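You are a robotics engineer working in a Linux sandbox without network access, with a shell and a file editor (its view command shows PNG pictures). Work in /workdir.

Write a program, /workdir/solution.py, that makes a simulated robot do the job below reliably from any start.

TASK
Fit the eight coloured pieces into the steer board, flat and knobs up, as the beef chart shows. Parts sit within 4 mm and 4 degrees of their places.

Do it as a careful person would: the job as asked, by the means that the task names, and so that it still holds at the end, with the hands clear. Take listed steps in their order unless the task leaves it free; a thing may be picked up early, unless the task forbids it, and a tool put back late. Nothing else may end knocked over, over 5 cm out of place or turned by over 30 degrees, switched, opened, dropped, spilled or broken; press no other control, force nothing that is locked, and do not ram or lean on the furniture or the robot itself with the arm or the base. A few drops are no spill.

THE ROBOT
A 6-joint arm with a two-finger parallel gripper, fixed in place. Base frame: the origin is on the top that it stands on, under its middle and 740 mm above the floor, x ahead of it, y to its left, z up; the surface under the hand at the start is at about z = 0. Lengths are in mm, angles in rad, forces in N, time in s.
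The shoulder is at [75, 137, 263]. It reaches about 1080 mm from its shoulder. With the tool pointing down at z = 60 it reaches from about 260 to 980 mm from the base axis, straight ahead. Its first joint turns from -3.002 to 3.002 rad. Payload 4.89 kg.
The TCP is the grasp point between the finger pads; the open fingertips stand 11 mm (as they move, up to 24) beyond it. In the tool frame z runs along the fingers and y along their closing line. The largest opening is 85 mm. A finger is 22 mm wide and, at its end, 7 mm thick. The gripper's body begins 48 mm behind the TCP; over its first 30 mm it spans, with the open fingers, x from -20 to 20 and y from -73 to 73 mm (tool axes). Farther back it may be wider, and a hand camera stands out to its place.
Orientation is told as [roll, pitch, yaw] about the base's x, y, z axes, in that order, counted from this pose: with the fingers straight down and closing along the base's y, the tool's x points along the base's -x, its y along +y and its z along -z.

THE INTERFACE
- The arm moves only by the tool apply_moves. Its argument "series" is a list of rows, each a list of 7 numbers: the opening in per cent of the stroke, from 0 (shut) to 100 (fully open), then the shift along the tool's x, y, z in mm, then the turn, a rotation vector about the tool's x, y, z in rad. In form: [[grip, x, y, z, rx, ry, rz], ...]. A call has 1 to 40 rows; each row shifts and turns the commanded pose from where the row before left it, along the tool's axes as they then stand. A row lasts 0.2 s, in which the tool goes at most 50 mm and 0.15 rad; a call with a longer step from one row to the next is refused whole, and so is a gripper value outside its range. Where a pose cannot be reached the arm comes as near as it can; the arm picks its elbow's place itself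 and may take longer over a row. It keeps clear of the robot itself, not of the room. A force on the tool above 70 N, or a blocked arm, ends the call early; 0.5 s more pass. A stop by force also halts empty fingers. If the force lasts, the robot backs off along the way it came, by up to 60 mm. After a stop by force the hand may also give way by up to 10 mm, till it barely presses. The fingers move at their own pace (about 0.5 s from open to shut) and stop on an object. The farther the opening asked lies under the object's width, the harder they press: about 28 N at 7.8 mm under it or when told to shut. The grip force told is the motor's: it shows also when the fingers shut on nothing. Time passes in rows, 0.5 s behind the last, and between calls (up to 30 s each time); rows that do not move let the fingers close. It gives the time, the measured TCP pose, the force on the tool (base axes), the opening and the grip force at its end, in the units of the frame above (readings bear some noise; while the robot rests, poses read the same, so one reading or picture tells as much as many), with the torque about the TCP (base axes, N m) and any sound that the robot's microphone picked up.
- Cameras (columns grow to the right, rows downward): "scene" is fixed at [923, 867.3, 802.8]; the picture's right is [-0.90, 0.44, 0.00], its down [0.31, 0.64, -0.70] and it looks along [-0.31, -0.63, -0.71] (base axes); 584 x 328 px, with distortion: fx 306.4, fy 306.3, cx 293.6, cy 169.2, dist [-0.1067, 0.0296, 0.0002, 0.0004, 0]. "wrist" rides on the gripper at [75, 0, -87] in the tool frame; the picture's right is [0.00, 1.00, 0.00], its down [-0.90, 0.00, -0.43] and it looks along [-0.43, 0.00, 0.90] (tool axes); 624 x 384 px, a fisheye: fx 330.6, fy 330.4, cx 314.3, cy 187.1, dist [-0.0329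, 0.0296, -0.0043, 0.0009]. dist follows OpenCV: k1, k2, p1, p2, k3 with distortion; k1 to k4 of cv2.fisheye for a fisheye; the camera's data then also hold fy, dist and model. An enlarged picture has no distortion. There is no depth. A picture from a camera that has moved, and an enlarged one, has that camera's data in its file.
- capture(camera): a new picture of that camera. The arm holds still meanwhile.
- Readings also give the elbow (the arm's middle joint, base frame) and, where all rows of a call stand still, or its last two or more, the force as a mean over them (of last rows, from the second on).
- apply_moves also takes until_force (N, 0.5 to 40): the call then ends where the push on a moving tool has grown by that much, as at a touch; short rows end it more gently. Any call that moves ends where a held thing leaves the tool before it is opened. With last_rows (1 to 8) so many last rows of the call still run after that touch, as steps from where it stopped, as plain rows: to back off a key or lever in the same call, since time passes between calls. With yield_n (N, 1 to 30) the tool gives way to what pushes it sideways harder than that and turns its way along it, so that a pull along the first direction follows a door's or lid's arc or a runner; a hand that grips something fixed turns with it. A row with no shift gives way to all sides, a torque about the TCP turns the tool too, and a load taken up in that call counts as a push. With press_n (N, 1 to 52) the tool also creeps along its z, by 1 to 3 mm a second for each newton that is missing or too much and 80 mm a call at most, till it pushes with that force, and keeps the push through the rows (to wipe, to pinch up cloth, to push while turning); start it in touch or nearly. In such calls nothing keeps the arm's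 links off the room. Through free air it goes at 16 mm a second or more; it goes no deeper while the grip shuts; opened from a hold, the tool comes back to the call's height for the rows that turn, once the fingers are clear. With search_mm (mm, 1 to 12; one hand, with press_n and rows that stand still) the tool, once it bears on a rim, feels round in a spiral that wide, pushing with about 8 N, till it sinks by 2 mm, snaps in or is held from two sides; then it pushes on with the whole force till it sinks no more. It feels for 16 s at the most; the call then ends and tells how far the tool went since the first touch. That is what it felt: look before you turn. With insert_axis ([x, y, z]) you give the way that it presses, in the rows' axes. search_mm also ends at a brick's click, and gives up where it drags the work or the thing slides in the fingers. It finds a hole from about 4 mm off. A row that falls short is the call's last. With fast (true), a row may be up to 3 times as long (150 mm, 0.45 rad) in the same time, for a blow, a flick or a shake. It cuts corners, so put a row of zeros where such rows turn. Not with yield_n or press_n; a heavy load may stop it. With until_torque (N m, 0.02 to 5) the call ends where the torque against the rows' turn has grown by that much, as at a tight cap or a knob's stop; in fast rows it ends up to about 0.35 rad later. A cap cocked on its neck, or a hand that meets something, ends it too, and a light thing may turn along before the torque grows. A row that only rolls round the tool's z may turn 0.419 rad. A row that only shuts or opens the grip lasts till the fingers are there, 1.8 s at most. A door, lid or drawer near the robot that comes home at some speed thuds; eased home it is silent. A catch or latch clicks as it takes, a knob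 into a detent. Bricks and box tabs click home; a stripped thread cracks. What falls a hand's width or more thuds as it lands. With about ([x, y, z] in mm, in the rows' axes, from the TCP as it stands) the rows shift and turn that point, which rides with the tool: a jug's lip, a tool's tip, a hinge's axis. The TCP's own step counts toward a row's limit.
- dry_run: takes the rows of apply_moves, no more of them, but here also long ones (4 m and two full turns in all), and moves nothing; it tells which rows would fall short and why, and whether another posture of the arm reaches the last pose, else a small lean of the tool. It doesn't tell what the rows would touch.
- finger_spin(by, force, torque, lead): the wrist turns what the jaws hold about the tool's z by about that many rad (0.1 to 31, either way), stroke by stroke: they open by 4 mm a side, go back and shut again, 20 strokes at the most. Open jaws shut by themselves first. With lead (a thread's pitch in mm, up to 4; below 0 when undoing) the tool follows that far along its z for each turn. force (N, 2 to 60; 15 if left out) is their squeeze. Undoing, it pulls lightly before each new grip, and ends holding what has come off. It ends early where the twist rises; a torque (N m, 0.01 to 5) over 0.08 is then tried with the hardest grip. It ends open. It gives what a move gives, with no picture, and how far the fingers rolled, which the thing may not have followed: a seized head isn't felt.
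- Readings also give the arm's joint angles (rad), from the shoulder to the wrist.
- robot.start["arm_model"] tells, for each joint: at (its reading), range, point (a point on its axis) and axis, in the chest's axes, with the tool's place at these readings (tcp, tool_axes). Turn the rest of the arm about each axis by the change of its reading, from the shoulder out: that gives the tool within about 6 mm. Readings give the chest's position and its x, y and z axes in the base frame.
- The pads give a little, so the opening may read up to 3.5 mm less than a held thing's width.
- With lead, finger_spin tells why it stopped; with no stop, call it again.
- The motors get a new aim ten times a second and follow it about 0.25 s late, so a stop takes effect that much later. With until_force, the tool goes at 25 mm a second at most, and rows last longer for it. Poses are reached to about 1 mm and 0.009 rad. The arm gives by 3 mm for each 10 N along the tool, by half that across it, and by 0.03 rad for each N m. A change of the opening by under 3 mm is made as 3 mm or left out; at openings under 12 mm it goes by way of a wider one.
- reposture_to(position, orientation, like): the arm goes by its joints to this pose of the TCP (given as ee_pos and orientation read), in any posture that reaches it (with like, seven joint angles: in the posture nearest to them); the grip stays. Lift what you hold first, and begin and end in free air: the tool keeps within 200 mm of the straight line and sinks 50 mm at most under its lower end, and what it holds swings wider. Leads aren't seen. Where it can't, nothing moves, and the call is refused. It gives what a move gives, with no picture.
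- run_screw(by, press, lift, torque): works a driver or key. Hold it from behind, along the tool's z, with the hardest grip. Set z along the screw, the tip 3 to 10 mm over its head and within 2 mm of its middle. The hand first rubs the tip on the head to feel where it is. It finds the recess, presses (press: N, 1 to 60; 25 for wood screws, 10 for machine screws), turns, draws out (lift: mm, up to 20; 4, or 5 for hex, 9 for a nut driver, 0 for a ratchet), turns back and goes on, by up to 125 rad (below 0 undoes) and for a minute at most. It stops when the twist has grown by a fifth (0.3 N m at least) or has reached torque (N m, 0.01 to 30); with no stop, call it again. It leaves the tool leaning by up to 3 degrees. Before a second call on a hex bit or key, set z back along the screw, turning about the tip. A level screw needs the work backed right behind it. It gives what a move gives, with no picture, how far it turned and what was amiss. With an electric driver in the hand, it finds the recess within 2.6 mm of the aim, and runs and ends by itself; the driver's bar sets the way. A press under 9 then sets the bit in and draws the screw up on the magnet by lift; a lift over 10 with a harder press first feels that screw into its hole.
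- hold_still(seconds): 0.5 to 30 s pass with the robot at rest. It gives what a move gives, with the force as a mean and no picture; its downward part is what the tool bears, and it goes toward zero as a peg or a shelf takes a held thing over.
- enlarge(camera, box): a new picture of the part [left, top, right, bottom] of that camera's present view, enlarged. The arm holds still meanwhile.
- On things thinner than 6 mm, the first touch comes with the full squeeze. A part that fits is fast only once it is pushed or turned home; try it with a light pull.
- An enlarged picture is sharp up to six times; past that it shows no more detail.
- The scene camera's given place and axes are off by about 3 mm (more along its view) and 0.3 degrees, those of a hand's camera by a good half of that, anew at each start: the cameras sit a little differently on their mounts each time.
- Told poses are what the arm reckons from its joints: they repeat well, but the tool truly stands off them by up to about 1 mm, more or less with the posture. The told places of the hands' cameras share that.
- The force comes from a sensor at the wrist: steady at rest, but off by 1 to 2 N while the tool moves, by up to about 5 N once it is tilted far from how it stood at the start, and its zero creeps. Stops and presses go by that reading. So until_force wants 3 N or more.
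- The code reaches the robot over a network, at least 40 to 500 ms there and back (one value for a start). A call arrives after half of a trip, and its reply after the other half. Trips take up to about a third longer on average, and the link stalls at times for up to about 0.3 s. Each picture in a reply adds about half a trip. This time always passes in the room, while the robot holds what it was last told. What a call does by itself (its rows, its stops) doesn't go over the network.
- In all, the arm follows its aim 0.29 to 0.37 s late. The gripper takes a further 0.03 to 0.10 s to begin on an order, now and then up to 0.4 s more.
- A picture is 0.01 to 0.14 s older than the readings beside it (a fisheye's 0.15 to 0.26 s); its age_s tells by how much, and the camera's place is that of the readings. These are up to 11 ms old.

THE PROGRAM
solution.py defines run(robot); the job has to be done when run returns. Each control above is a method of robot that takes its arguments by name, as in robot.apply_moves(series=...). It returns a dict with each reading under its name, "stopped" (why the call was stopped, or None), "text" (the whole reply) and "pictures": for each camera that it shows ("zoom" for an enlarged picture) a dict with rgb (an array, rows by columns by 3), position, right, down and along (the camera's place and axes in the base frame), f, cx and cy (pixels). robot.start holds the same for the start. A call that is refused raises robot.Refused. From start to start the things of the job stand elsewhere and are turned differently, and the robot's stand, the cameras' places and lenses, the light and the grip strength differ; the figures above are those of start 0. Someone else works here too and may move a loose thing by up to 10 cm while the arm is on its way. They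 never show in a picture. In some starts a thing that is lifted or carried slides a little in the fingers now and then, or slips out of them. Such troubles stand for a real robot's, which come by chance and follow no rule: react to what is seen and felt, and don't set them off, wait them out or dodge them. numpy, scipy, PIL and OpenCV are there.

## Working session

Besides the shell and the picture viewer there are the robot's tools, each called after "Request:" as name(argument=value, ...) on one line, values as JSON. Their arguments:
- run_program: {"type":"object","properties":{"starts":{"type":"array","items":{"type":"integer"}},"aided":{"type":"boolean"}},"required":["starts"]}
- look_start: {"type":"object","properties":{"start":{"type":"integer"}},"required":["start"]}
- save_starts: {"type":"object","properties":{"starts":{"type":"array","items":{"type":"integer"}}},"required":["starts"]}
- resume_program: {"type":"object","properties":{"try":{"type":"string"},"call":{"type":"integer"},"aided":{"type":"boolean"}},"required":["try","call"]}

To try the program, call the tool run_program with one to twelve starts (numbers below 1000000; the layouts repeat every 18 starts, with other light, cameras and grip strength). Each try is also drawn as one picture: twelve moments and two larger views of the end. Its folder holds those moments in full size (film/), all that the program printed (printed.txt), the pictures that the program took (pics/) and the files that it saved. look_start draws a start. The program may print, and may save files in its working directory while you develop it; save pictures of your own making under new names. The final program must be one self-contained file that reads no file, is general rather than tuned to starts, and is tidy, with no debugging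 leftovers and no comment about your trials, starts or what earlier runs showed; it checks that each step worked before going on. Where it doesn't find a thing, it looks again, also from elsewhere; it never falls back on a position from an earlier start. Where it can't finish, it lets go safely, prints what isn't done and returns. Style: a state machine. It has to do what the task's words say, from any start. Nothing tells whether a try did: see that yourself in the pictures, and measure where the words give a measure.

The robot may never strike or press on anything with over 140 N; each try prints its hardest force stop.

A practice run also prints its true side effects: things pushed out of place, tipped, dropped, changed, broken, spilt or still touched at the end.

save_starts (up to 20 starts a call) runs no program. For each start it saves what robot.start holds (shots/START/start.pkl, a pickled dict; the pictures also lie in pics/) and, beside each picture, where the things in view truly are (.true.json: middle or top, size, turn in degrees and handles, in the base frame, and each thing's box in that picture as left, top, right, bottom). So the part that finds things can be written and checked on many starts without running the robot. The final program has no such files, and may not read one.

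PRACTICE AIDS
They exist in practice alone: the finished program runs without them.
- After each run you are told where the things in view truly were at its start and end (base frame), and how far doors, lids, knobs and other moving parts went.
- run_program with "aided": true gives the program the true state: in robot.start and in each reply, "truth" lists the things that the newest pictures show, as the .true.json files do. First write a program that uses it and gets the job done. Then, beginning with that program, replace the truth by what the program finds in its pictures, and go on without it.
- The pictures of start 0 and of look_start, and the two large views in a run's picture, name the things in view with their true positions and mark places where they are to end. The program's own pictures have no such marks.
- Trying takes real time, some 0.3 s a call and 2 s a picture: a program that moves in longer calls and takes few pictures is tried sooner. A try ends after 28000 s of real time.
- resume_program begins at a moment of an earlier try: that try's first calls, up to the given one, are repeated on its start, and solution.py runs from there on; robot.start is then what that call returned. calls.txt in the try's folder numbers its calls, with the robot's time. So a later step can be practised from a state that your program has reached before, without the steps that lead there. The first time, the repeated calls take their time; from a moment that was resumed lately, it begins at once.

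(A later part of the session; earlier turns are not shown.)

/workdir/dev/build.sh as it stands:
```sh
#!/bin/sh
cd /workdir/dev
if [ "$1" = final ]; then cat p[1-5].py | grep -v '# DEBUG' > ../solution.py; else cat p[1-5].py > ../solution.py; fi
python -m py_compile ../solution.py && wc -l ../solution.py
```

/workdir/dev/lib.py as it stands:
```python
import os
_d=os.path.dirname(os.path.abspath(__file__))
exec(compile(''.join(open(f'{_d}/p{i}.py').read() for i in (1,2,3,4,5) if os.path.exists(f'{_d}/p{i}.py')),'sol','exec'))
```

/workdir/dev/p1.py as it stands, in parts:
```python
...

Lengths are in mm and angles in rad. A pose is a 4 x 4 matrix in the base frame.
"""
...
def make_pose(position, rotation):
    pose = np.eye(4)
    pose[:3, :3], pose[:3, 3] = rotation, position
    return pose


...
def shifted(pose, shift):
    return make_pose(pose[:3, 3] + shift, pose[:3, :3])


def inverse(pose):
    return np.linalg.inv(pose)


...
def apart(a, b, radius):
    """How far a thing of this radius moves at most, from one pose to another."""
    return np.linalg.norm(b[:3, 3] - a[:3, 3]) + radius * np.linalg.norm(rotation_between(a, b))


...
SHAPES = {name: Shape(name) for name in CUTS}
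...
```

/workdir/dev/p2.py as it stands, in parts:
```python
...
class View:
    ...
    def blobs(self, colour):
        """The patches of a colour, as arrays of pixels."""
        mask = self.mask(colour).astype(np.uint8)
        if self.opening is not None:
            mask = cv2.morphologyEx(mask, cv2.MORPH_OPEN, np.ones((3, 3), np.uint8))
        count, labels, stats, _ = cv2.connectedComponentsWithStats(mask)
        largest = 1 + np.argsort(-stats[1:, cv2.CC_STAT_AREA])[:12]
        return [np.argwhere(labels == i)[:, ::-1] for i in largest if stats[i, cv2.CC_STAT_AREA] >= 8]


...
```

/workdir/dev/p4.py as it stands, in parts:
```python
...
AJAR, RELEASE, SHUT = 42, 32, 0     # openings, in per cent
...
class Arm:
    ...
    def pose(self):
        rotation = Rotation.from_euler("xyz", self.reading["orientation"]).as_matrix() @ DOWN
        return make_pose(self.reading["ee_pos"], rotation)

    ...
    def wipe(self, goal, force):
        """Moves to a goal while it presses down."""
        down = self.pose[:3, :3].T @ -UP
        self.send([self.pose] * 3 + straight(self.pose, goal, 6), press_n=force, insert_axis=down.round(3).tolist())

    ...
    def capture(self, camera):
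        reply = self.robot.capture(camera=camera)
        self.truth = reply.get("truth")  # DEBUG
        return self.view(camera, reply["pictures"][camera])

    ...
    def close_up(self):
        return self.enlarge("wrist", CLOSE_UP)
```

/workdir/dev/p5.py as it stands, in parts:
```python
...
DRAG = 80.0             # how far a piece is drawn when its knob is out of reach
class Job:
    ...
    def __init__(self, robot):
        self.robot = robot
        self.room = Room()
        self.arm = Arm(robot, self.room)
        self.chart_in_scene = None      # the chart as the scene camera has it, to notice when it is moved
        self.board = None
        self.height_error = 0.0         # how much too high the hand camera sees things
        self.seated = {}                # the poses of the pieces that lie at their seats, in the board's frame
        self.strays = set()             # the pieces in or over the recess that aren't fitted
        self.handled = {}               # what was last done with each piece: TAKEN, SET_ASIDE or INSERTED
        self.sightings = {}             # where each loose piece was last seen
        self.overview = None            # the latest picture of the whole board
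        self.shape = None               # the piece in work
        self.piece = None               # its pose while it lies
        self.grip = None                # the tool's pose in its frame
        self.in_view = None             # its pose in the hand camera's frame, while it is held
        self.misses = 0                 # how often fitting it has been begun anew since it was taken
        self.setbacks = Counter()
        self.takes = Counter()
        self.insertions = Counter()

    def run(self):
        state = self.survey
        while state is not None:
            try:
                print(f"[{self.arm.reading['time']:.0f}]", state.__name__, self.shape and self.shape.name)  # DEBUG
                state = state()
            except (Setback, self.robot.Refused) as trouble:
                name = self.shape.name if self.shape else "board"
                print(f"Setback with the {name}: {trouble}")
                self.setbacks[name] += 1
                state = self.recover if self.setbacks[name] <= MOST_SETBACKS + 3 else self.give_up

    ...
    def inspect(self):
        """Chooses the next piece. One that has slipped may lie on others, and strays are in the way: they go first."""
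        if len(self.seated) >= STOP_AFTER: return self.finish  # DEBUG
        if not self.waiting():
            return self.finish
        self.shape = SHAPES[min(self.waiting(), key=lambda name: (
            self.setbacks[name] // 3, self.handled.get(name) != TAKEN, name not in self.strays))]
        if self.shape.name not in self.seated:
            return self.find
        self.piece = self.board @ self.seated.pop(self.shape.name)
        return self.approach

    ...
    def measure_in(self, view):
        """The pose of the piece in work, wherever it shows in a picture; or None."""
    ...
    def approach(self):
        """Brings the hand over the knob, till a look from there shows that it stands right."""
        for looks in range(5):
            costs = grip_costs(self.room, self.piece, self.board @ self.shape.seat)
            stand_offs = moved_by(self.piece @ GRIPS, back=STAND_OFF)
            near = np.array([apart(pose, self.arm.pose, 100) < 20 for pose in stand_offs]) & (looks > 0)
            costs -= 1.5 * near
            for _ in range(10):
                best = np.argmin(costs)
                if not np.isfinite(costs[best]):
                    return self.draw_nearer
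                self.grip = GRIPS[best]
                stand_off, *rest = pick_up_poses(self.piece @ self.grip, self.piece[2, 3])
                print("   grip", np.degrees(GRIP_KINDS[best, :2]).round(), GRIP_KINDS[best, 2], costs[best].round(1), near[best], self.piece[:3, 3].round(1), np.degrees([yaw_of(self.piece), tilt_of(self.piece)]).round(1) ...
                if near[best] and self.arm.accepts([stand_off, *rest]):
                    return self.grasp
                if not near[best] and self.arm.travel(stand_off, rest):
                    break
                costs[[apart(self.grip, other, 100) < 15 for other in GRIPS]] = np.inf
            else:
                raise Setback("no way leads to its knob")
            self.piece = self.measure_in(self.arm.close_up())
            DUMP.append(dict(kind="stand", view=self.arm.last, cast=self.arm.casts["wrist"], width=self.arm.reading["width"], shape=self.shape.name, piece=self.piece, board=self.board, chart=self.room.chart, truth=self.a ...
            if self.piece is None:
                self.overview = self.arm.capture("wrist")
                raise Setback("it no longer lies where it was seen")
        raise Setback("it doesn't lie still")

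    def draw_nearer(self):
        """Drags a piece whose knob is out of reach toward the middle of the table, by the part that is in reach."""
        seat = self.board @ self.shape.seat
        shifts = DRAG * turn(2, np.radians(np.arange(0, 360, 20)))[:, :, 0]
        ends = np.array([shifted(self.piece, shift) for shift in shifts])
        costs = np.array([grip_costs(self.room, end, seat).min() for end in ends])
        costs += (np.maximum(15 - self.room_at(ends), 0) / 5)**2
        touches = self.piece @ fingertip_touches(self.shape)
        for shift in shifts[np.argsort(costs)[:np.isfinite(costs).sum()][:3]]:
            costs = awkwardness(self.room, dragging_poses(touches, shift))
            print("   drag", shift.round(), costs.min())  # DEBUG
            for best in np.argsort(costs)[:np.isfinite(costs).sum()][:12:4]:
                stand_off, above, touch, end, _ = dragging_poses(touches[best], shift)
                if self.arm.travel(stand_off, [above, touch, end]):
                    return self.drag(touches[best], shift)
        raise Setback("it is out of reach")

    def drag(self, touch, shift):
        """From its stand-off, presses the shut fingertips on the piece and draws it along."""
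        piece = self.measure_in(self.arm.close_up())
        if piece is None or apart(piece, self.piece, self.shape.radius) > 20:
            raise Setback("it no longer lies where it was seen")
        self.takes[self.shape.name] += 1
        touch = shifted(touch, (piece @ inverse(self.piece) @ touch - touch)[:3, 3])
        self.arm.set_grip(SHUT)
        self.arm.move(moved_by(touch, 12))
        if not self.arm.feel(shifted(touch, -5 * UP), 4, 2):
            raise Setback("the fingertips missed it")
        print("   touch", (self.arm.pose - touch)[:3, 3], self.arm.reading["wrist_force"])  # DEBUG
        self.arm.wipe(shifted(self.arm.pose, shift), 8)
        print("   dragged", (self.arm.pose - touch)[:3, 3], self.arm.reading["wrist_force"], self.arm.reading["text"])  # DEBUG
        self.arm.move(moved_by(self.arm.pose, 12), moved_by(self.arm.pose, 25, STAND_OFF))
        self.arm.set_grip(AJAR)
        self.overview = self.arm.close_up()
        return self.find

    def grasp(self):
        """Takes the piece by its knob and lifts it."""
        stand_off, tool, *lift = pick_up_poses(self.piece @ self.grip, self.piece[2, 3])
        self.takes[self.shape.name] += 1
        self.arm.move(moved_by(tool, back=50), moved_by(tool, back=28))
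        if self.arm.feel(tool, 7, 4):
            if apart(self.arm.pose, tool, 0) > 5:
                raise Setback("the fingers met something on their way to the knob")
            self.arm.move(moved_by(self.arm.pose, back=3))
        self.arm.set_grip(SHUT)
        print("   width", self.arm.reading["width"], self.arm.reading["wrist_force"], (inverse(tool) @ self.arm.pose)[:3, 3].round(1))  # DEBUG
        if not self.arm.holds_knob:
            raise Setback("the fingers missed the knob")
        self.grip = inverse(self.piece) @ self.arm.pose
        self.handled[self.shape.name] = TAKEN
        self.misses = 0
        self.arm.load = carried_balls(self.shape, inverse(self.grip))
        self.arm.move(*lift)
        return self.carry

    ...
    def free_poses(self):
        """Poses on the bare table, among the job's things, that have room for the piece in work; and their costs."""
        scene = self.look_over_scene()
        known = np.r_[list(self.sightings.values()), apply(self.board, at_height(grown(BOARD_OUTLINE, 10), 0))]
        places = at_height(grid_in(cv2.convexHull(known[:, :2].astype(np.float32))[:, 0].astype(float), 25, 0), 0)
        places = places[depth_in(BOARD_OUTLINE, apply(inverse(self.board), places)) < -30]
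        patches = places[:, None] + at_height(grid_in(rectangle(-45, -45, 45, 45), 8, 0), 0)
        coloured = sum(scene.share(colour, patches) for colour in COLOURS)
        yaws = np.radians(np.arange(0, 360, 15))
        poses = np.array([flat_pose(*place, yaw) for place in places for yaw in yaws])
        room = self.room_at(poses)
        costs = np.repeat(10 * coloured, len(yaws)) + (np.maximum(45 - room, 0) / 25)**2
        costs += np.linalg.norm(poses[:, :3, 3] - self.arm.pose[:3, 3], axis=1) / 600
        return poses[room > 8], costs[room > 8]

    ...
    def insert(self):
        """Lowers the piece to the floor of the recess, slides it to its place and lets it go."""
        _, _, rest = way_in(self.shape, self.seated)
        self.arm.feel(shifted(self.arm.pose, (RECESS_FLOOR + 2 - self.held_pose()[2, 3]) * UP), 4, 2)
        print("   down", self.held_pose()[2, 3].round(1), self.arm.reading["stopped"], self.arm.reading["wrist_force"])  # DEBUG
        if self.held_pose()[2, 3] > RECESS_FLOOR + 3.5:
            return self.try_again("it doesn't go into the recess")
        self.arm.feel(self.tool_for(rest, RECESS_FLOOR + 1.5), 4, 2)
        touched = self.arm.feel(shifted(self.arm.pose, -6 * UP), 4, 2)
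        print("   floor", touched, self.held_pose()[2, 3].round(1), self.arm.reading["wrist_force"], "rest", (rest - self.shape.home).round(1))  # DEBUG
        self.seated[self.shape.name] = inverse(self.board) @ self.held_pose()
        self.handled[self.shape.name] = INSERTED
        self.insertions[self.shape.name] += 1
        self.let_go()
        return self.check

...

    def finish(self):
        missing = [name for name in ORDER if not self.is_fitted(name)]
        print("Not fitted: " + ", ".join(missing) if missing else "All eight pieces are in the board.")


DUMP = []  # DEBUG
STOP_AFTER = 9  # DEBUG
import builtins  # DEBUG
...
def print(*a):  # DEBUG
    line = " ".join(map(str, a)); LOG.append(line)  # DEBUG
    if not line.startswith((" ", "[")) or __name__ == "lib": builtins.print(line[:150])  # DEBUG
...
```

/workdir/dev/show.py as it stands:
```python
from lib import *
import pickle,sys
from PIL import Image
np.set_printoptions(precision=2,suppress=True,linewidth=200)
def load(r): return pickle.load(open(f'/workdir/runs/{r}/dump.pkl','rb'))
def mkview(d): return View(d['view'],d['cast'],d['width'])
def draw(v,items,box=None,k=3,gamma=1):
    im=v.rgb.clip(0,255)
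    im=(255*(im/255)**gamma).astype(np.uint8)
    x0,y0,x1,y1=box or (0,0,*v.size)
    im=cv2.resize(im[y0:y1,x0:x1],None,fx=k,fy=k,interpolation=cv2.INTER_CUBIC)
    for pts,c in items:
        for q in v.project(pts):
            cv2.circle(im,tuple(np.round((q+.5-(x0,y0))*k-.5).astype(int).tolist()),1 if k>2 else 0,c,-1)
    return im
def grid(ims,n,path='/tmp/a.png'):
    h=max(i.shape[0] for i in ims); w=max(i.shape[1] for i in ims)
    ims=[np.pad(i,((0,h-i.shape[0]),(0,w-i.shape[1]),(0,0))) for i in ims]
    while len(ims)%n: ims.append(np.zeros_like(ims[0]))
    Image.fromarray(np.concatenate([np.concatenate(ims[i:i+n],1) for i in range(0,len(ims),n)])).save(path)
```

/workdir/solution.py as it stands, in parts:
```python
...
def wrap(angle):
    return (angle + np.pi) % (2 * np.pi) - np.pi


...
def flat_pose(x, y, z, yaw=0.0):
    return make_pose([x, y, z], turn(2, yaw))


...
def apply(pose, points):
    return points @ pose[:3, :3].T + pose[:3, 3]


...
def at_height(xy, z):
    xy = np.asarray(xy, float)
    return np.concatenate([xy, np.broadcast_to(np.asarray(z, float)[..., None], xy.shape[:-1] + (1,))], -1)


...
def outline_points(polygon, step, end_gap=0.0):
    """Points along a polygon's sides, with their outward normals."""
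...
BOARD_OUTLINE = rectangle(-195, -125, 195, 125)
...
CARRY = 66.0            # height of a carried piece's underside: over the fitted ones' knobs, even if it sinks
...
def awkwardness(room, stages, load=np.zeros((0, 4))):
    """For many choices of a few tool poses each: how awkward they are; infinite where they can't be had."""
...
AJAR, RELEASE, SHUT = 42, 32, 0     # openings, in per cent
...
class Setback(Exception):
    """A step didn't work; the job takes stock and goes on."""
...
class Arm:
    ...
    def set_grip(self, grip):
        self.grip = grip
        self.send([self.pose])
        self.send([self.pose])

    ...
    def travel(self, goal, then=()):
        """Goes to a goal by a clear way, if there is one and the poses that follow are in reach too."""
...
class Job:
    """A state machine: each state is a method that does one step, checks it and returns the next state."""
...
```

Request:
run_program(starts=[46,50,37], aided=true)

```text
start 46: the program ran to its end; ended at 692 s after 480 calls; force stops 0; side effects: none; picture: runs/020_start46/film.png
truly, at the start (base frame, mm): steer board middle [489.0, 59.0, 10.0], turned 127.0 degrees; chuck piece middle [201.0, -367.0, 16.0], turned 50.0 degrees; rib piece middle [321.0, -115.0, 16.0], turned -30.0 degrees; loin piece middle [529.0, 374.0, 16.0], turned 40.0 degrees; sirloin piece middle [404.0, -194.0, 16.0], turned -81.0 degrees; round piece middle [916.0, 323.0, 16.0], turned -3.0 degrees; flank piece middle [772.0, 281.0, 16.0], turned 79.0 degrees; plate piece middle [722.0, 148.0, 16.0], turned 162.0 degrees; brisket piece middle [401.0, -330.0, 16.0], turned 59.0 degrees
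truly, at the end (base frame, mm): steer board middle [489.0, 59.0, 10.0], turned 127.0 degrees; chuck piece middle [498.0, -20.0, 26.0], turned 127.0 degrees; rib piece middle [461.0, 24.0, 26.0], turned 127.0 degrees; loin piece middle [433.0, 64.0, 26.0], turned 127.0 degrees; sirloin piece middle [406.0, 101.0, 26.0], turned 127.0 degrees; round piece middle [396.0, 149.0, 26.0], turned 127.0 degrees; flank piece middle [462.0, 129.0, 26.0], turned 128.0 degrees; plate piece middle [503.0, 75.0, 26.0], turned 127.0 degrees; brisket piece middle [542.0, 26.0, 26.0], turned 128.0 degrees; beef chart middle [695.0, -245.0, 133.0], turned -136.0 degrees
Setback with the round: SABOTAGE 2 [42. 17.]
Setback with the chuck: SABOTAGE 1 [-10.   3.]
Setback with the sirloin: SABOTAGE 0 [-3. -3.]
Setback with the rib: SABOTAGE 1 [ 8. -6.]
Setback with the loin: SABOTAGE 1 [ 5. -9.]
Setback with the brisket: SABOTAGE 1 [7. 7.]
Setback with the flank: SABOTAGE 1 [ -3. -10.]
Setback with the plate: SABOTAGE 1 [  3. -10.]
All eight pieces are in the board.
TRUTH 1.2/0 1.7/0 0.3/0 1.1/0 1.1/0 1.2/1 1.0/0 1.7/1

start 50: the program ran to its end; ended at 769 s after 503 calls; force stops 0; side effects: none; picture: runs/020_start50/film.png
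truly, at the start (base frame, mm): steer board middle [370.0, 120.0, 10.0], turned 41.0 degrees; chuck piece middle [206.0, -218.0, 16.0], turned 53.0 degrees; rib piece middle [471.0, -95.0, 16.0], turned -128.0 degrees; loin piece middle [641.0, 429.0, 16.0], turned 112.0 degrees; sirloin piece middle [347.0, -197.0, 16.0], turned -140.0 degrees; round piece middle [818.0, 324.0, 16.0], turned 18.0 degrees; flank piece middle [702.0, 506.0, 16.0], turned 128.0 degrees; plate piece middle [671.0, 142.0, 16.0], turned -146.0 degrees; brisket piece middle [336.0, -306.0, 16.0], turned -178.0 degrees
truly, at the end (base frame, mm): steer board middle [370.0, 120.0, 10.0], turned 41.0 degrees; chuck piece middle [292.0, 107.0, 26.0], turned 41.0 degrees; rib piece middle [335.0, 146.0, 26.0], turned 40.0 degrees; loin piece middle [371.0, 175.0, 26.0], turned 41.0 degrees; sirloin piece middle [405.0, 205.0, 26.0], turned 41.0 degrees; round piece middle [455.0, 216.0, 26.0], turned 41.0 degrees; flank piece middle [437.0, 151.0, 26.0], turned 40.0 degrees; plate piece middle [387.0, 108.0, 26.0], turned 40.0 degrees; brisket piece middle [340.0, 66.0, 26.0], turned 39.0 degrees; beef chart middle [734.0, -104.0, 133.0], turned -135.0 degrees
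Setback with the round: SABOTAGE 2 [44. -8.]
Setback with the chuck: SABOTAGE 0 [2. 3.]
Setback with the sirloin: SABOTAGE 1 [  0. -10.]
Setback with the rib: SABOTAGE 0 [-0. -4.]
Setback with the loin: SABOTAGE 0 [-3.  3.]
Setback with the brisket: SABOTAGE 0 [1. 4.]
Setback with the flank: SABOTAGE 1 [-9. -4.]
Setback with the plate: SABOTAGE 0 [-2. -3.]
All eight pieces are in the board.
TRUTH 0.4/0 0.4/-1 0.9/0 0.4/0 2.8/0 0.2/-1 0.2/-1 1.1/-2

start 37: the program ran to its end; ended at 677 s after 502 calls; force stops 0; side effects: none; picture: runs/020_start37/film.png
truly, at the start (base frame, mm): steer board middle [584.0, 126.0, 10.0], turned -142.0 degrees; chuck piece middle [277.0, -73.0, 16.0], turned 173.0 degrees; rib piece middle [390.0, -36.0, 16.0], turned -131.0 degrees; loin piece middle [694.0, 398.0, 16.0], turned 36.0 degrees; sirloin piece middle [443.0, -184.0, 16.0], turned 37.0 degrees; round piece middle [894.0, 387.0, 16.0], turned 80.0 degrees; flank piece middle [751.0, 531.0, 16.0], turned 149.0 degrees; plate piece middle [849.0, 262.0, 16.0], turned 176.0 degrees; brisket piece middle [364.0, -263.0, 16.0], turned -177.0 degrees
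truly, at the end (base frame, mm): steer board middle [584.0, 126.0, 10.0], turned -142.0 degrees; chuck piece middle [663.0, 134.0, 26.0], turned -142.0 degrees; rib piece middle [619.0, 98.0, 26.0], turned -142.0 degrees; loin piece middle [580.0, 69.0, 26.0], turned -142.0 degrees; sirloin piece middle [543.0, 41.0, 26.0], turned -142.0 degrees; round piece middle [495.0, 32.0, 26.0], turned -143.0 degrees; flank piece middle [516.0, 98.0, 26.0], turned -143.0 degrees; plate piece middle [568.0, 138.0, 26.0], turned -142.0 degrees; brisket piece middle [616.0, 177.0, 26.0], turned -142.0 degrees; beef chart middle [776.0, -113.0, 133.0], turned -141.0 degrees
Setback with the round: SABOTAGE 0 [1. 4.]
Setback with the chuck: SABOTAGE 0 [-4. -0.]
Setback with the sirloin: SABOTAGE 0 [2. 4.]
Setback with the rib: SABOTAGE 1 [ 1. 10.]
Setback with the loin: SABOTAGE 1 [-2. 10.]
Setback with the brisket: SABOTAGE 0 [ 2. -3.]
Setback with the flank: SABOTAGE 0 [2. 3.]
Setback with the plate: SABOTAGE 2 [26. 37.]
All eight pieces are in the board.
TRUTH 1.4/0 1.1/0 1.2/0 2.2/0 1.0/-1 0.6/-1 0.7/0 0.9/0
```

```bash
cd /workdir/dev; cat > sabotage2.py <<'E'


_rng = np.random.default_rng()
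_done = set()
_carry = Job.carry
def carry(self):
    if self.shape.name in _done:
        return _carry(self)
    _done.add(self.shape.name)
    for _ in range(12):
        kind = _rng.integers(3)
        a = _rng.uniform(0, 6.28)
        off = np.array([np.cos(a), np.sin(a), 0])
        others = [p for n, p in self.sightings.items() if n not in self.seated and n != self.shape.name]
        if kind == 0 and others:
            p = others[_rng.integers(len(others))] + _rng.uniform(10, 40) * off
        elif kind == 1:
            pts = outline_points(BOARD_OUTLINE, 20)[0]
            p = apply(self.board, at_height(pts[_rng.integers(len(pts))], 0)) + 12 * off
        else:
            p = apply(self.room.chart, np.array([_rng.uniform(-230, 230), -_rng.uniform(125, 150), 0]))
        goal = flat_pose(p[0], p[1], CARRY, _rng.uniform(0, 6.28)) @ self.grip
        if awkwardness(self.room, [goal[None]], self.arm.load)[0] < 6 and self.arm.travel(goal):
            self.arm.set_grip(RELEASE)
            self.takes[self.shape.name] -= 1
            raise Setback(f"SABOTAGE {kind} {p.round()}")
    return _carry(self)
Job.carry = carry
E
./build.sh; cat sabotage2.py >> ../solution.py
```

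```text
1718 ../solution.py
```

Request:
run_program(starts=[21,30,33,42], aided=true)

```text
start 21: the program ran to its end; ended at 626 s after 448 calls; force stops 0; side effects: none; picture: runs/021_start21/film.png
truly, at the start (base frame, mm): steer board middle [524.0, 126.0, 10.0], turned -144.0 degrees; chuck piece middle [185.0, -160.0, 16.0], turned 142.0 degrees; rib piece middle [509.0, -250.0, 16.0], turned -122.0 degrees; loin piece middle [758.0, 375.0, 16.0], turned -57.0 degrees; sirloin piece middle [370.0, -194.0, 16.0], turned 71.0 degrees; round piece middle [909.0, 406.0, 16.0], turned 10.0 degrees; flank piece middle [811.0, 533.0, 16.0], turned -57.0 degrees; plate piece middle [817.0, 251.0, 16.0], turned -154.0 degrees; brisket piece middle [259.0, -285.0, 16.0], turned -37.0 degrees
truly, at the end (base frame, mm): steer board middle [524.0, 126.0, 10.0], turned -144.0 degrees; chuck piece middle [603.0, 132.0, 26.0], turned -144.0 degrees; rib piece middle [557.0, 96.0, 26.0], turned -144.0 degrees; loin piece middle [518.0, 70.0, 26.0], turned -144.0 degrees; sirloin piece middle [482.0, 43.0, 26.0], turned -144.0 degrees; round piece middle [433.0, 35.0, 26.0], turned -145.0 degrees; flank piece middle [455.0, 100.0, 26.0], turned -144.0 degrees; plate piece middle [508.0, 138.0, 26.0], turned -144.0 degrees; brisket piece middle [557.0, 177.0, 26.0], turned -144.0 degrees; beef chart middle [785.0, -105.0, 133.0], turned -130.0 degrees
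Setback with the round: SABOTAGE 1 [419. -74.   0.]
Setback with the chuck: SABOTAGE 1 [687. 221.   0.]
Setback with the sirloin: SABOTAGE 0 [793. 263.   6.]
Setback with the rib: SABOTAGE 2 [742.  71.   0.]
Setback with the loin: SABOTAGE 2 [690.  10.   0.]
Setback with the brisket: SABOTAGE 2 [ 545. -168.    0.]
Setback with the flank: SABOTAGE 0 [808. 218.   6.]
Setback with the plate: SABOTAGE 2 [684. -18.   0.]
All eight pieces are in the board.
TRUTH 0.6/0 0.8/0 0.4/0 1.0/0 0.7/-1 0.8/0 1.3/0 0.6/0

start 30: the program ran to its end; ended at 1012 s after 626 calls; force stops 0; side effects: none; picture: runs/021_start30/film.png
truly, at the start (base frame, mm): steer board middle [495.0, 92.0, 10.0], turned 86.0 degrees; chuck piece middle [760.0, 491.0, 16.0], turned -23.0 degrees; rib piece middle [898.0, 133.0, 16.0], turned 48.0 degrees; loin piece middle [196.0, 268.0, 16.0], turned 89.0 degrees; sirloin piece middle [809.0, 291.0, 16.0], turned -118.0 degrees; round piece middle [261.0, 84.0, 16.0], turned 101.0 degrees; flank piece middle [162.0, 391.0, 16.0], turned -40.0 degrees; plate piece middle [2.0, 362.0, 16.0], turned -129.0 degrees; brisket piece middle [921.0, 362.0, 16.0], turned 91.0 degrees
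truly, at the end (base frame, mm): steer board middle [495.0, 92.0, 10.0], turned 86.0 degrees; chuck piece middle [449.0, 28.0, 26.0], turned 86.0 degrees; rib piece middle [451.0, 86.0, 26.0], turned 86.0 degrees; sirloin piece middle [459.0, 178.0, 26.0], turned 86.0 degrees; round piece middle [484.0, 221.0, 26.0], turned 86.0 degrees; flank piece middle [520.0, 163.0, 26.0], turned 86.0 degrees; plate piece middle [515.0, 95.0, 26.0], turned 86.0 degrees; brisket piece middle [513.0, 34.0, 26.0], turned 86.0 degrees; beef chart middle [448.0, 505.0, 133.0], turned 5.0 degrees
Setback with the round: SABOTAGE 2 [426. 359.   0.]
Setback with the chuck: SABOTAGE 0 [-30. 347.   6.]
Setback with the sirloin: SABOTAGE 0 [145. 277.   6.]
Setback with the sirloin: a move ended early (stopped in row 6: the held thing left the tool; the commanded pose is now the measured one)
Setback with the rib: SABOTAGE 2 [396. 370.   0.]
Setback with the loin: SABOTAGE 0 [174. 406.   6.]
Setback with the loin: it is out of reach
Setback with the loin: it is out of reach
Setback with the brisket: SABOTAGE 0 [ -7. 347.   6.]
Setback with the flank: SABOTAGE 1 [374. 154.   0.]
Setback with the plate: SABOTAGE 1 [618. 187.   0.]
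Setback with the loin: it is out of reach
Setback with the loin: it is out of reach
Setback with the loin: it is out of reach
Setback with the loin: it is out of reach
Setback with the loin: it is out of reach
Setback with the loin: it is out of reach
Setback with the loin: it is out of reach
Not fitted: loin
TRUTH 0.6/0 0.7/0 loin? 0.9/0 1.0/0 1.6/0 0.7/0 0.7/0

start 33: the program ran to its end; ended at 644 s after 441 calls; force stops 0; side effects: none; picture: runs/021_start33/film.png
truly, at the start (base frame, mm): steer board middle [401.0, 17.0, 10.0], turned -42.0 degrees; chuck piece middle [805.0, -262.0, 16.0], turned 176.0 degrees; rib piece middle [615.0, -181.0, 16.0], turned -121.0 degrees; sirloin piece middle [717.0, -53.0, 16.0], turned -67.0 degrees; round piece middle [171.0, 493.0, 16.0], turned 139.0 degrees; flank piece middle [77.0, 374.0, 16.0], turned 41.0 degrees; plate piece middle [205.0, 264.0, 16.0], turned -83.0 degrees; brisket piece middle [866.0, -42.0, 16.0], turned -59.0 degrees; beef chart middle [659.0, 252.0, 133.0], turned -40.0 degrees
truly, at the end (base frame, mm): steer board middle [401.0, 17.0, 10.0], turned -42.0 degrees; chuck piece middle [379.0, 92.0, 26.0], turned -42.0 degrees; rib piece middle [423.0, 55.0, 26.0], turned -42.0 degrees; loin piece middle [457.0, 22.0, 26.0], turned -42.0 degrees; sirloin piece middle [491.0, -9.0, 26.0], turned -43.0 degrees; round piece middle [508.0, -55.0, 26.0], turned -43.0 degrees; flank piece middle [440.0, -47.0, 26.0], turned -42.0 degrees; plate piece middle [391.0, -2.0, 26.0], turned -42.0 degrees; brisket piece middle [344.0, 39.0, 26.0], turned -42.0 degrees; beef chart middle [660.0, 253.0, 133.0], turned -40.0 degrees
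Setback with the round: SABOTAGE 2 [691.  57.   0.]
Setback with the chuck: SABOTAGE 1 [618. -20.   0.]
Setback with the sirloin: SABOTAGE 1 [ 459. -199.    0.]
Setback with the rib: SABOTAGE 1 [ 464. -194.    0.]
Setback with the loin: SABOTAGE 2 [459. 236.   0.]
Setback with the brisket: SABOTAGE 2 [459. 260.   0.]
Setback with the flank: SABOTAGE 1 [523.  93.   0.]
Setback with the plate: SABOTAGE 2 [587. 146.   0.]
All eight pieces are in the board.
TRUTH 0.9/0 0.4/0 0.8/0 1.9/-1 1.6/-1 1.4/0 0.9/0 0.4/0

start 42: the program ran to its end; ended at 746 s after 559 calls; force stops 0; side effects: none; picture: runs/021_start42/film.png
truly, at the start (base frame, mm): steer board middle [616.0, -261.0, 10.0], turned 176.0 degrees; chuck piece middle [132.0, -263.0, 16.0], turned 127.0 degrees; rib piece middle [287.0, -153.0, 16.0], turned 17.0 degrees; loin piece middle [915.0, -275.0, 16.0], turned 82.0 degrees; sirloin piece middle [270.0, -335.0, 16.0], turned 110.0 degrees; round piece middle [1033.0, -337.0, 16.0], turned 134.0 degrees; flank piece middle [924.0, -98.0, 16.0], turned -10.0 degrees; plate piece middle [884.0, -409.0, 16.0], turned -168.0 degrees; brisket piece middle [129.0, -385.0, 16.0], turned 31.0 degrees; beef chart middle [531.0, -558.0, 133.0], turned 175.0 degrees
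truly, at the end (base frame, mm): steer board middle [616.0, -261.0, 10.0], turned 176.0 degrees; chuck piece middle [681.0, -307.0, 26.0], turned 176.0 degrees; rib piece middle [748.0, -454.0, 16.0], turned 57.0 degrees; loin piece middle [576.0, -300.0, 26.0], turned 176.0 degrees; sirloin piece middle [531.0, -297.0, 26.0], turned 176.0 degrees; round piece middle [488.0, -272.0, 26.0], turned 176.0 degrees; flank piece middle [547.0, -236.0, 26.0], turned 176.0 degrees; plate piece middle [612.0, -240.0, 26.0], turned 176.0 degrees; brisket piece middle [675.0, -244.0, 26.0], turned 177.0 degrees; beef chart middle [531.0, -559.0, 133.0], turned 175.0 degrees
Setback with the round: SABOTAGE 2 [ 668. -422.    0.]
Setback with the chuck: SABOTAGE 2 [ 568. -414.    0.]
Setback with the sirloin: SABOTAGE 2 [ 493. -406.    0.]
Setback with the rib: SABOTAGE 1 [ 791. -404.    0.]
Setback with the rib: it doesn't lie still
Setback with the rib: it doesn't lie still
Setback with the loin: SABOTAGE 0 [ 875. -432.    6.]
Setback with the brisket: SABOTAGE 2 [ 662. -439.    0.]
Setback with the flank: SABOTAGE 0 [ 884. -388.    6.]
Setback with the plate: SABOTAGE 2 [ 509. -427.    0.]
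Setback with the plate: it no longer lies where it was seen
Setback with the rib: it doesn't lie still
Setback with the rib: it doesn't lie still
Setback with the rib: it no longer lies where it was seen
Setback with the rib: it no longer lies where it was seen
Setback with the rib: it doesn't lie still
Setback with the rib: it doesn't lie still
Setback with the rib: it no longer lies where it was seen
Not fitted: rib
TRUTH 0.7/0 195.4/-119 0.4/0 0.4/0 0.4/0 0.5/0 0.8/0 0.8/1
```

```bash
cd /workdir/dev; grep -A12 "loin: SABOTAGE" ../runs/021_start30/log.txt | grep -v seated | cut -c1-130;  grep -B8 -m1 "out of reach" ../runs/021_start30/log.txt | cut -c1-130;  grep -B14 -m1 "lie still" ../runs/021_start42/log.txt | cut -c1-130; cat > v13.py <<'E'
from show import *
D=load('021_start42'); S=[d for d in D if d['kind']=='stand' and d['shape']=='rib'][1:]
ims=[]
for d in S[:3]+[d for d in S if d['piece'] is None][:1]:
    v=mkview(d); it=[] if d['piece'] is None else [(apply(d['piece'],at_height(SHAPES['rib'].edge,12)),(0,0,255))]
    ims.append(cv2.resize(draw(v,it,k=1),None,fx=.55,fy=.55))
    print([(t['centre'],t['yaw'],t['tilt']) for t in d['truth'] if 'rib' in t['name']])
grid(ims,4)
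D=load('021_start30')
print([[(t['centre'],t['yaw'],t['tilt']) for t in d['truth'] if 'loin' == t['name'][:4]] for d in D if d['truth']][-25:])
E
python v13.py
```

```text
Setback with the sirloin: SABOTAGE 0 [145. 277.   6.]
[217] recover sirloin
[220] check sirloin
   board 0.95 780 [497.4  94.3  -2.4] 85.8
[224] inspect sirloin
[224] find sirloin
   loose sirloin 1.18 [127.6 273.9  -4.6] 59.8
[224] approach sirloin
   grip [250.  28.] 0.0 5.4 False [127.6 273.9  -2.1] [35.1 59.8]
   loose sirloin 1.47 [105.9 239.   -1.4] 1.4
   grip [150.  20.] 0.0 1.2 False [105.9 239.    0. ] [-69.9   0. ]
--
Setback with the loin: SABOTAGE 0 [174. 406.   6.]
[413] recover loin
[415] check loin
   board 0.92 843 [494.4  89.7  -2.9] 85.72
[422] inspect loin
[422] find loin
   loose loin 1.43 [233.4 501.4  32.6] 47.5
[448] approach loin
[448] draw_nearer loin
[422] inspect loin
[422] find loin
   loose loin 1.43 [233.4 501.4  32.6] 47.5
[448] approach loin
[448] draw_nearer loin
   drag [-75. -27.   0.] inf
   drag [-61. -51.   0.] inf
   drag [-40. -69.   0.] inf
Setback with the loin: it is out of reach
[235] inspect rib
[235] find rib
   loose rib 1.43 [ 758.9 -437.3   41.7] 35.1
[235] approach rib
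   grip [185.   0.] 0.0 0.3 False [ 758.9 -437.3   41. ] [54.1 35.1]
   loose rib 0.69 [ 735.1 -451.    24.9] 10.2
   grip [225.  10.] 0.0 0.8 False [ 735.1 -451.    24.2] [41.2 10.2]
   loose rib 1.29 [ 743.2 -447.7   23.3] 42.0
   grip [195. -10.] 0.0 4.2 False [ 743.2 -447.7   22.7] [51.6 42. ]
   loose rib 0.75 [ 738.4 -452.1   17. ] 11.7
   grip [225.  10.] 0.0 1.2 False [ 738.4 -452.1   16.4] [39.8 11.7]
   loose rib 1.18 [ 744.7 -461.3   22.4] 63.6
   grip [10. 28.] 0.0 3.0 False [ 744.7 -461.3   21.8] [-145.9   63.6]
   loose rib 1.31 [ 742.  -458.2   16.6] 29.6
Setback with the rib: it doesn't lie still
[([748.0, -454.0, 16.0], 57.0, 148)]
[([748.0, -454.0, 16.0], 57.0, 148)]
[([748.0, -454.0, 16.0], 57.0, 148)]
[([748.0, -454.0, 16.0], 57.0, 148)]
[[], [], [], [], [], [], [], [], [], [], [], [], [([231.0, 500.0, 16.0], -89.0, 135)], [([231.0, 500.0, 16.0], -89.0, 135)], [([231.0, 500.0, 16.0], -
```

View /tmp/a.png

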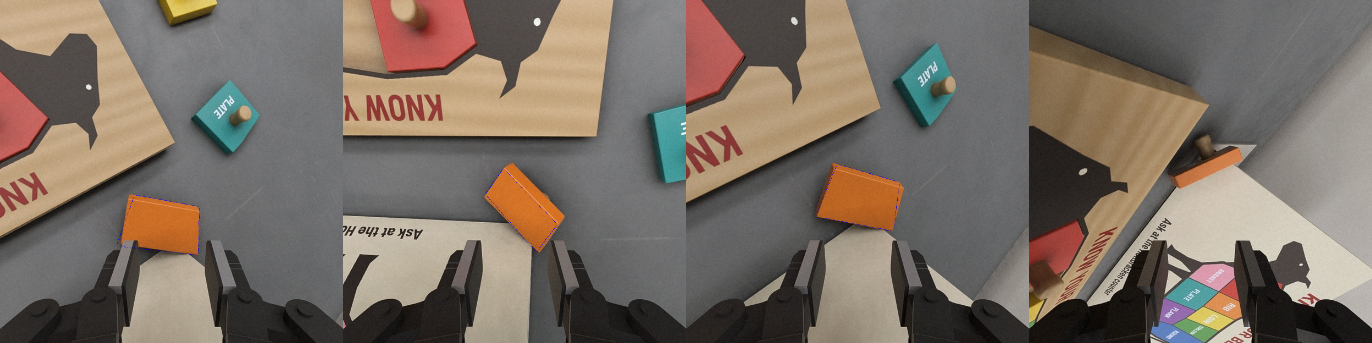

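View /workdir/runs/021_start30/film.png

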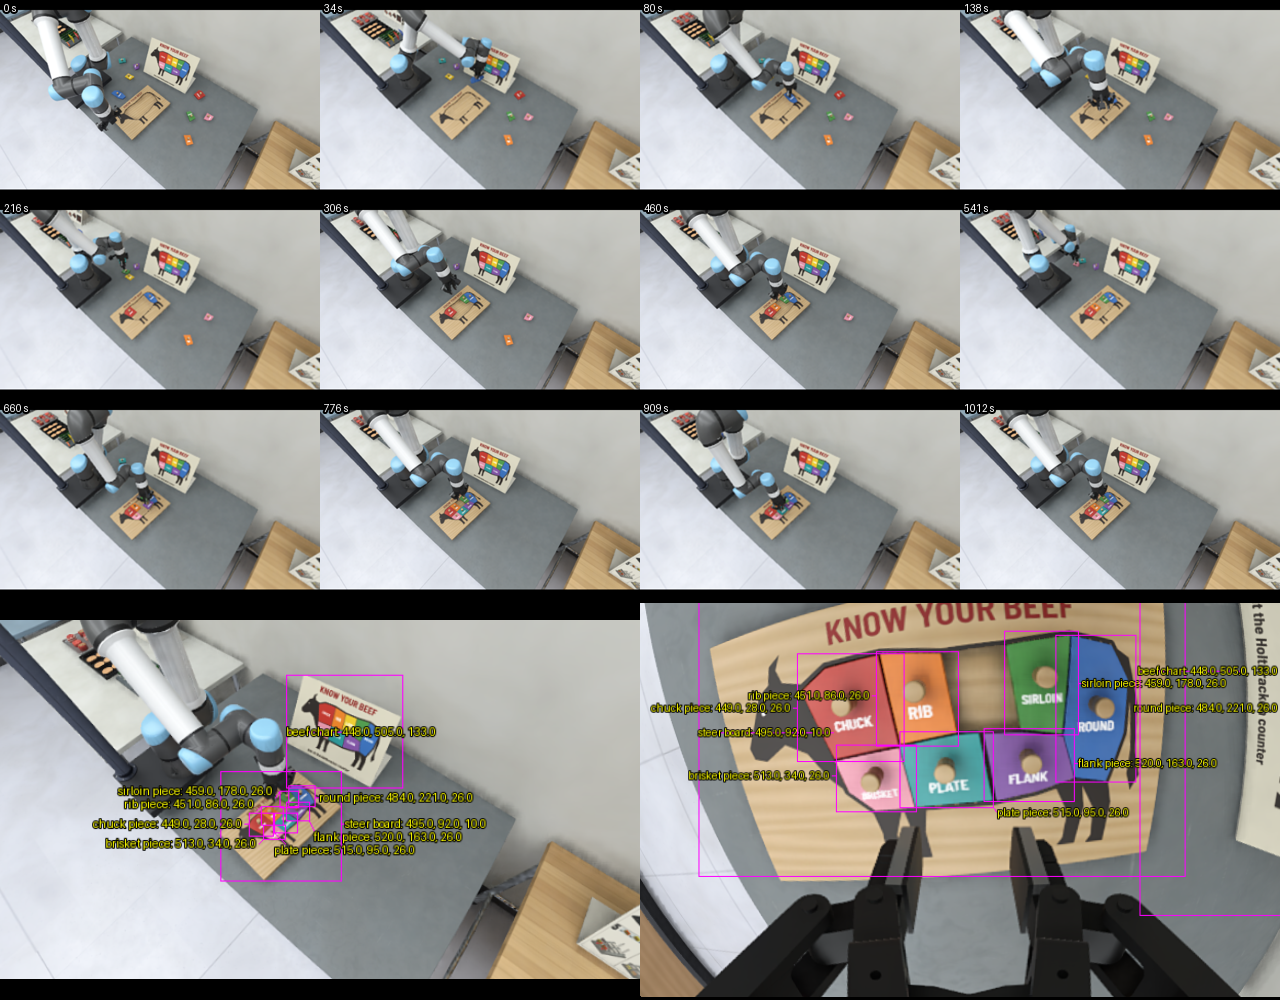

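```bash
cd /workdir/dev; python - <<'E'
s=open('p5.py').read()
s=s.replace('''        self.arm.set_grip(AJAR)
        self.overview = self.arm.close_up()
        return self.find
''','''        self.arm.set_grip(AJAR)
        dragged = self.measure_in(self.arm.close_up())
        if dragged is None or apart(piece, dragged, 0) < DRAG / 4:
            raise Setback("it didn't follow the fingertips")
        self.sightings[self.shape.name] = dragged[:3, 3]
        return self.check
''')
s=s.replace('''        touch = shifted(touch, (piece @ inverse(self.piece) @ touch - touch)[:3, 3])
''','''        touch = make_pose(apply(piece @ inverse(self.piece), touch[:3, 3]), touch[:3, :3])
''')
s=s.replace('''        poses = np.array([flat_pose(*place, yaw) for place in places for yaw in yaws])
''','''        poses = np.array([flat_pose(*place, yaw) for place in places for yaw in yaws]).reshape(-1, 4, 4)
''')
s=s.replace("except (Setback, self.robot.Refused) as trouble:","except (Setback, self.robot.Refused, np.linalg.LinAlgError) as trouble:")
s=s.replace('''            if self.piece is None:
                self.overview = self.arm.capture("wrist")
                raise Setback''','''            if self.piece is None:
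                raise Setback''')
s=s.replace('''        """Drags a piece whose knob is out of reach toward the middle of the table, by the part that is in reach."""
''','''        """For a piece whose knob is out of reach: goes to a part of it by which it can be dragged into reach."""
''')
s=s.replace('''    def drag(self, touch, shift):
        """From its stand-off, presses the shut fingertips on the piece and draws it along."""
''','''    def drag(self):
        """Presses the shut fingertips on the piece and draws it along."""
''')
s=s.replace('''                    return self.drag(touches[best], shift)
''','''                    self.grip, self.pull = inverse(self.piece) @ touch, shift
                    return self.drag
''')
s=s.replace('''        touch = make_pose(apply(piece @ inverse(self.piece), touch[:3, 3]), touch[:3, :3])
''','''        touch = make_pose(apply(piece, self.grip[:3, 3]), self.arm.pose[:3, :3])
''')
s=s.replace("self.arm.wipe(shifted(self.arm.pose, shift), 8)","self.arm.wipe(shifted(self.arm.pose, self.pull), 8)")
s=s.replace('''        self.in_view = None ''','''        self.pull = None                # the shift by which it is to be dragged
        self.in_view = None ''')
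s=s.replace('''        self.setbacks = Counter()
        self.takes = Counter()
        self.insertions = Counter()
''','''        self.setbacks, self.takes, self.insertions = Counter(), Counter(), Counter()       # by piece
''')
s=s.replace('''        if len(self.seated) >= STOP_AFTER: return self.finish  # DEBUG
''','''        if len(self.seated) >= STOP_AFTER: return self.finish  # DEBUG
''')
s=s.replace('''    def finish(self):
''','''    def finish(self):
        """Tells what the last look at the board showed."""
''')
open('p5.py','w').write(s)
s=open('p1.py').read()
s=s.replace('''Lengths are in mm and angles in rad.''','''For each piece in turn, the state machine Job finds it, takes it by its knob, lines it up over its seat with the hand
camera, lowers it by touch, and looks whether it lies flat in its place.

Lengths are in mm and angles in rad.''')
open('p1.py','w').write(s)
E
sed -i 's/^STOP_AFTER = 9/STOP_AFTER = 1/' p5.py; ./build.sh; sed -i 's/^STOP_AFTER = 1/STOP_AFTER = 9/' p5.py
```

```text
1724 ../solution.py
```

Request:
resume_program(try="014_start8", call=28)

```text
start 8: the program ran to its end; ended at 126 s after 58 calls; force stops 0; side effects: none; picture: runs/022_start8/film.png
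truly, at the start (base frame, mm): steer board middle [608.0, 188.0, 10.0], turned 36.0 degrees; chuck piece middle [278.0, -25.0, 16.0], turned 54.0 degrees; rib piece middle [409.0, -74.0, 16.0], turned 144.0 degrees; loin piece middle [924.0, 412.0, 16.0], turned 9.0 degrees; sirloin piece middle [351.0, 52.0, 16.0], turned -93.0 degrees; round piece middle [1068.0, 275.0, 16.0], turned 47.0 degrees; flank piece middle [752.0, 429.0, 16.0], turned -69.0 degrees; plate piece middle [914.0, 266.0, 16.0], turned -54.0 degrees; brisket piece middle [539.0, -198.0, 16.0], turned -102.0 degrees; beef chart middle [796.0, -29.0, 133.0], turned -131.0 degrees
truly, at the end (base frame, mm): steer board middle [608.0, 188.0, 10.0], turned 36.0 degrees; chuck piece middle [278.0, -25.0, 16.0], turned 54.0 degrees; rib piece middle [409.0, -74.0, 16.0], turned 144.0 degrees; loin piece middle [924.0, 412.0, 16.0], turned 9.0 degrees; sirloin piece middle [351.0, 52.0, 16.0], turned -93.0 degrees; round piece middle [699.0, 279.0, 26.0], turned 36.0 degrees; flank piece middle [752.0, 429.0, 16.0], turned -69.0 degrees; plate piece middle [914.0, 266.0, 16.0], turned -54.0 degrees; brisket piece middle [539.0, -198.0, 16.0], turned -102.0 degrees; beef chart middle [796.0, -29.0, 133.0], turned -131.0 degrees
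Not fitted: chuck, sirloin, rib, loin, brisket, flank, plate
```

```bash
cd /workdir/dev; ./build.sh final; cd ..; awk 'length>120{print FILENAME": "FNR": "length}' solution.py; grep -n -i "debug\|truth\|dump\|open(\|pickle\|print(" solution.py; python -m pyflakes solution.py 2>&1 | head; python - <<'E'
import ast,re,collections
src=open('/workdir/solution.py').read(); t=ast.parse(src)
names=collections.Counter(re.findall(r'[A-Za-z_][A-Za-z_0-9]*',src))
d=set()
for n in ast.walk(t):
    if isinstance(n,(ast.FunctionDef,ast.ClassDef)): d.add(n.name)
    if isinstance(n,ast.Name) and isinstance(n.ctx,ast.Store): d.add(n.id)
    if isinstance(n,ast.Attribute) and isinstance(n.ctx,ast.Store): d.add(n.attr)
print([x for x in d if names[x]<2])
for f in ast.walk(t):
    if isinstance(f,ast.FunctionDef):
        st={n.id for n in ast.walk(f) if isinstance(n,ast.Name) and isinstance(n.ctx,ast.Store)}|{a.arg for a in f.args.args}
        ld={n.id for n in ast.walk(f) if isinstance(n,ast.Name) and isinstance(n.ctx,ast.Load)}
        u=st-ld-{'_','self'}
        if u: print(f.name,u)
E
tail -8 solution.py; grep -n -A22 "def insert" solution.py; grep -n -A32 "def approach" solution.py
```

```text
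1677 ../solution.py
1227:                print(f"Setback with the {name}: {trouble}")
1673:        print("Not fitted: " + ", ".join(missing) if missing else "All eight pieces are in the board.")
python3.13: No module named pyflakes
['touched']
blobs {'count'}
edges {'view'}
edges {'pose', 'view'}
grasp {'stand_off'}
insert {'touched'}
    def finish(self):
        """Tells what the last look at the board showed."""
        missing = [name for name in ORDER if not self.is_fitted(name)]
        print("Not fitted: " + ", ".join(missing) if missing else "All eight pieces are in the board.")


def run(robot):
    Job(robot).run()
1630:    def insert(self):
1631-        """Lowers the piece to the floor of the recess, slides it to its place and lets it go."""
1632-        _, _, rest = way_in(self.shape, self.seated)
1633-        self.arm.feel(shifted(self.arm.pose, (RECESS_FLOOR + 2 - self.held_pose()[2, 3]) * UP), 4, 2)
1634-        if self.held_pose()[2, 3] > RECESS_FLOOR + 3.5:
1635-            return self.try_again("it doesn't go into the recess")
1636-        self.arm.feel(self.tool_for(rest, RECESS_FLOOR + 1.5), 4, 2)
1637-        touched = self.arm.feel(shifted(self.arm.pose, -6 * UP), 4, 2)
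1638-        self.seated[self.shape.name] = inverse(self.board) @ self.held_pose()
1639-        self.handled[self.shape.name] = INSERTED
1640-        self.insertions[self.shape.name] += 1
1641-        self.let_go()
1642-        return self.check
1643-
1644-    # ----- setbacks and the end
1645-
1646-    def recover(self):
1647-        """Gets the hand empty and into free air."""
1648-        if self.arm.holds_knob:
1649-            try:
1650-                self.raise_piece(CARRY)
1651-                self.set_aside()
1652-            except Setback:
1402:    def approach(self):
1403-        """Brings the hand over the knob, till a look from there shows that it stands right."""
1404-        for looks in range(5):
1405-            costs = grip_costs(self.room, self.piece, self.board @ self.shape.seat)
1406-            stand_offs = moved_by(self.piece @ GRIPS, back=STAND_OFF)
1407-            near = np.array([apart(pose, self.arm.pose, 100) < 20 for pose in stand_offs]) & (looks > 0)
1408-            costs -= 1.5 * near
1409-            for _ in range(10):
1410-                best = np.argmin(costs)
1411-                if not np.isfinite(costs[best]):
1412-                    return self.draw_nearer
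1413-                self.grip = GRIPS[best]
1414-                stand_off, *rest = pick_up_poses(self.piece @ self.grip, self.piece[2, 3])
1415-                if near[best] and self.arm.accepts([stand_off, *rest]):
1416-                    return self.grasp
1417-                if not near[best] and self.arm.travel(stand_off, rest):
1418-                    break
1419-                costs[[apart(self.grip, other, 100) < 15 for other in GRIPS]] = np.inf
1420-            else:
1421-                raise Setback("no way leads to its knob")
1422-            self.piece = self.measure_in(self.arm.close_up())
1423-            if self.piece is None:
1424-                raise Setback("it no longer lies where it was seen")
1425-        raise Setback("it doesn't lie still")
1426-
1427-    def draw_nearer(self):
1428-        """For a piece whose knob is out of reach: goes to a part of it by which it can be dragged into reach."""
1429-        seat = self.board @ self.shape.seat
1430-        shifts = DRAG * turn(2, np.radians(np.arange(0, 360, 20)))[:, :, 0]
1431-        ends = np.array([shifted(self.piece, shift) for shift in shifts])
1432-        costs = np.array([grip_costs(self.room, end, seat).min() for end in ends])
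1433-        costs += (np.maximum(15 - self.room_at(ends), 0) / 5)**2
1434-        touches = self.piece @ fingertip_touches(self.shape)
```

```bash
cd /workdir/dev; sed -i 's/        touched = self.arm.feel(shifted/        self.arm.feel(shifted/; s/print("   floor", touched, /print("   floor", /; s/        stand_off, tool, \*lift = pick_up_poses/        _, tool, *lift = pick_up_poses/' p5.py; sed -i 's/count, labels, stats, _ = cv2/_, labels, stats, _ = cv2/' p2.py; ./build.sh final; md5sum ../solution.py; cp ../solution.py final_v1.txt
cat > chk.py <<'E'
# usage: lines of "start bx by byaw  (x y z yaw) x 8" in the order chuck rib loin sirloin round flank plate brisket
from lib import *
import sys
for l in sys.stdin:
    v=list(map(float,l.split()))
    if not v: continue
    B=flat_pose(v[1],v[2],0,np.radians(v[3])); E=[];A=[]
    for k,sh in enumerate(SHAPES.values()):
        x,y,z,a=v[4+4*k:8+4*k]
        E.append(np.linalg.norm(apply(inverse(B),np.array([x,y,z]))-(*((sh.outline.min(0)+sh.outline.max(0))/2+sh.home),26))); A.append(abs(np.degrees(wrap(np.radians(a-v[3])))))
    print(int(v[0]),'worst %.1f mm %.0f deg'%(max(E),max(A)))
E
```

```text
1677 ../solution.py
d1f455fd6067d3da9fbf2b0baf71d0fe  ../solution.py
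```

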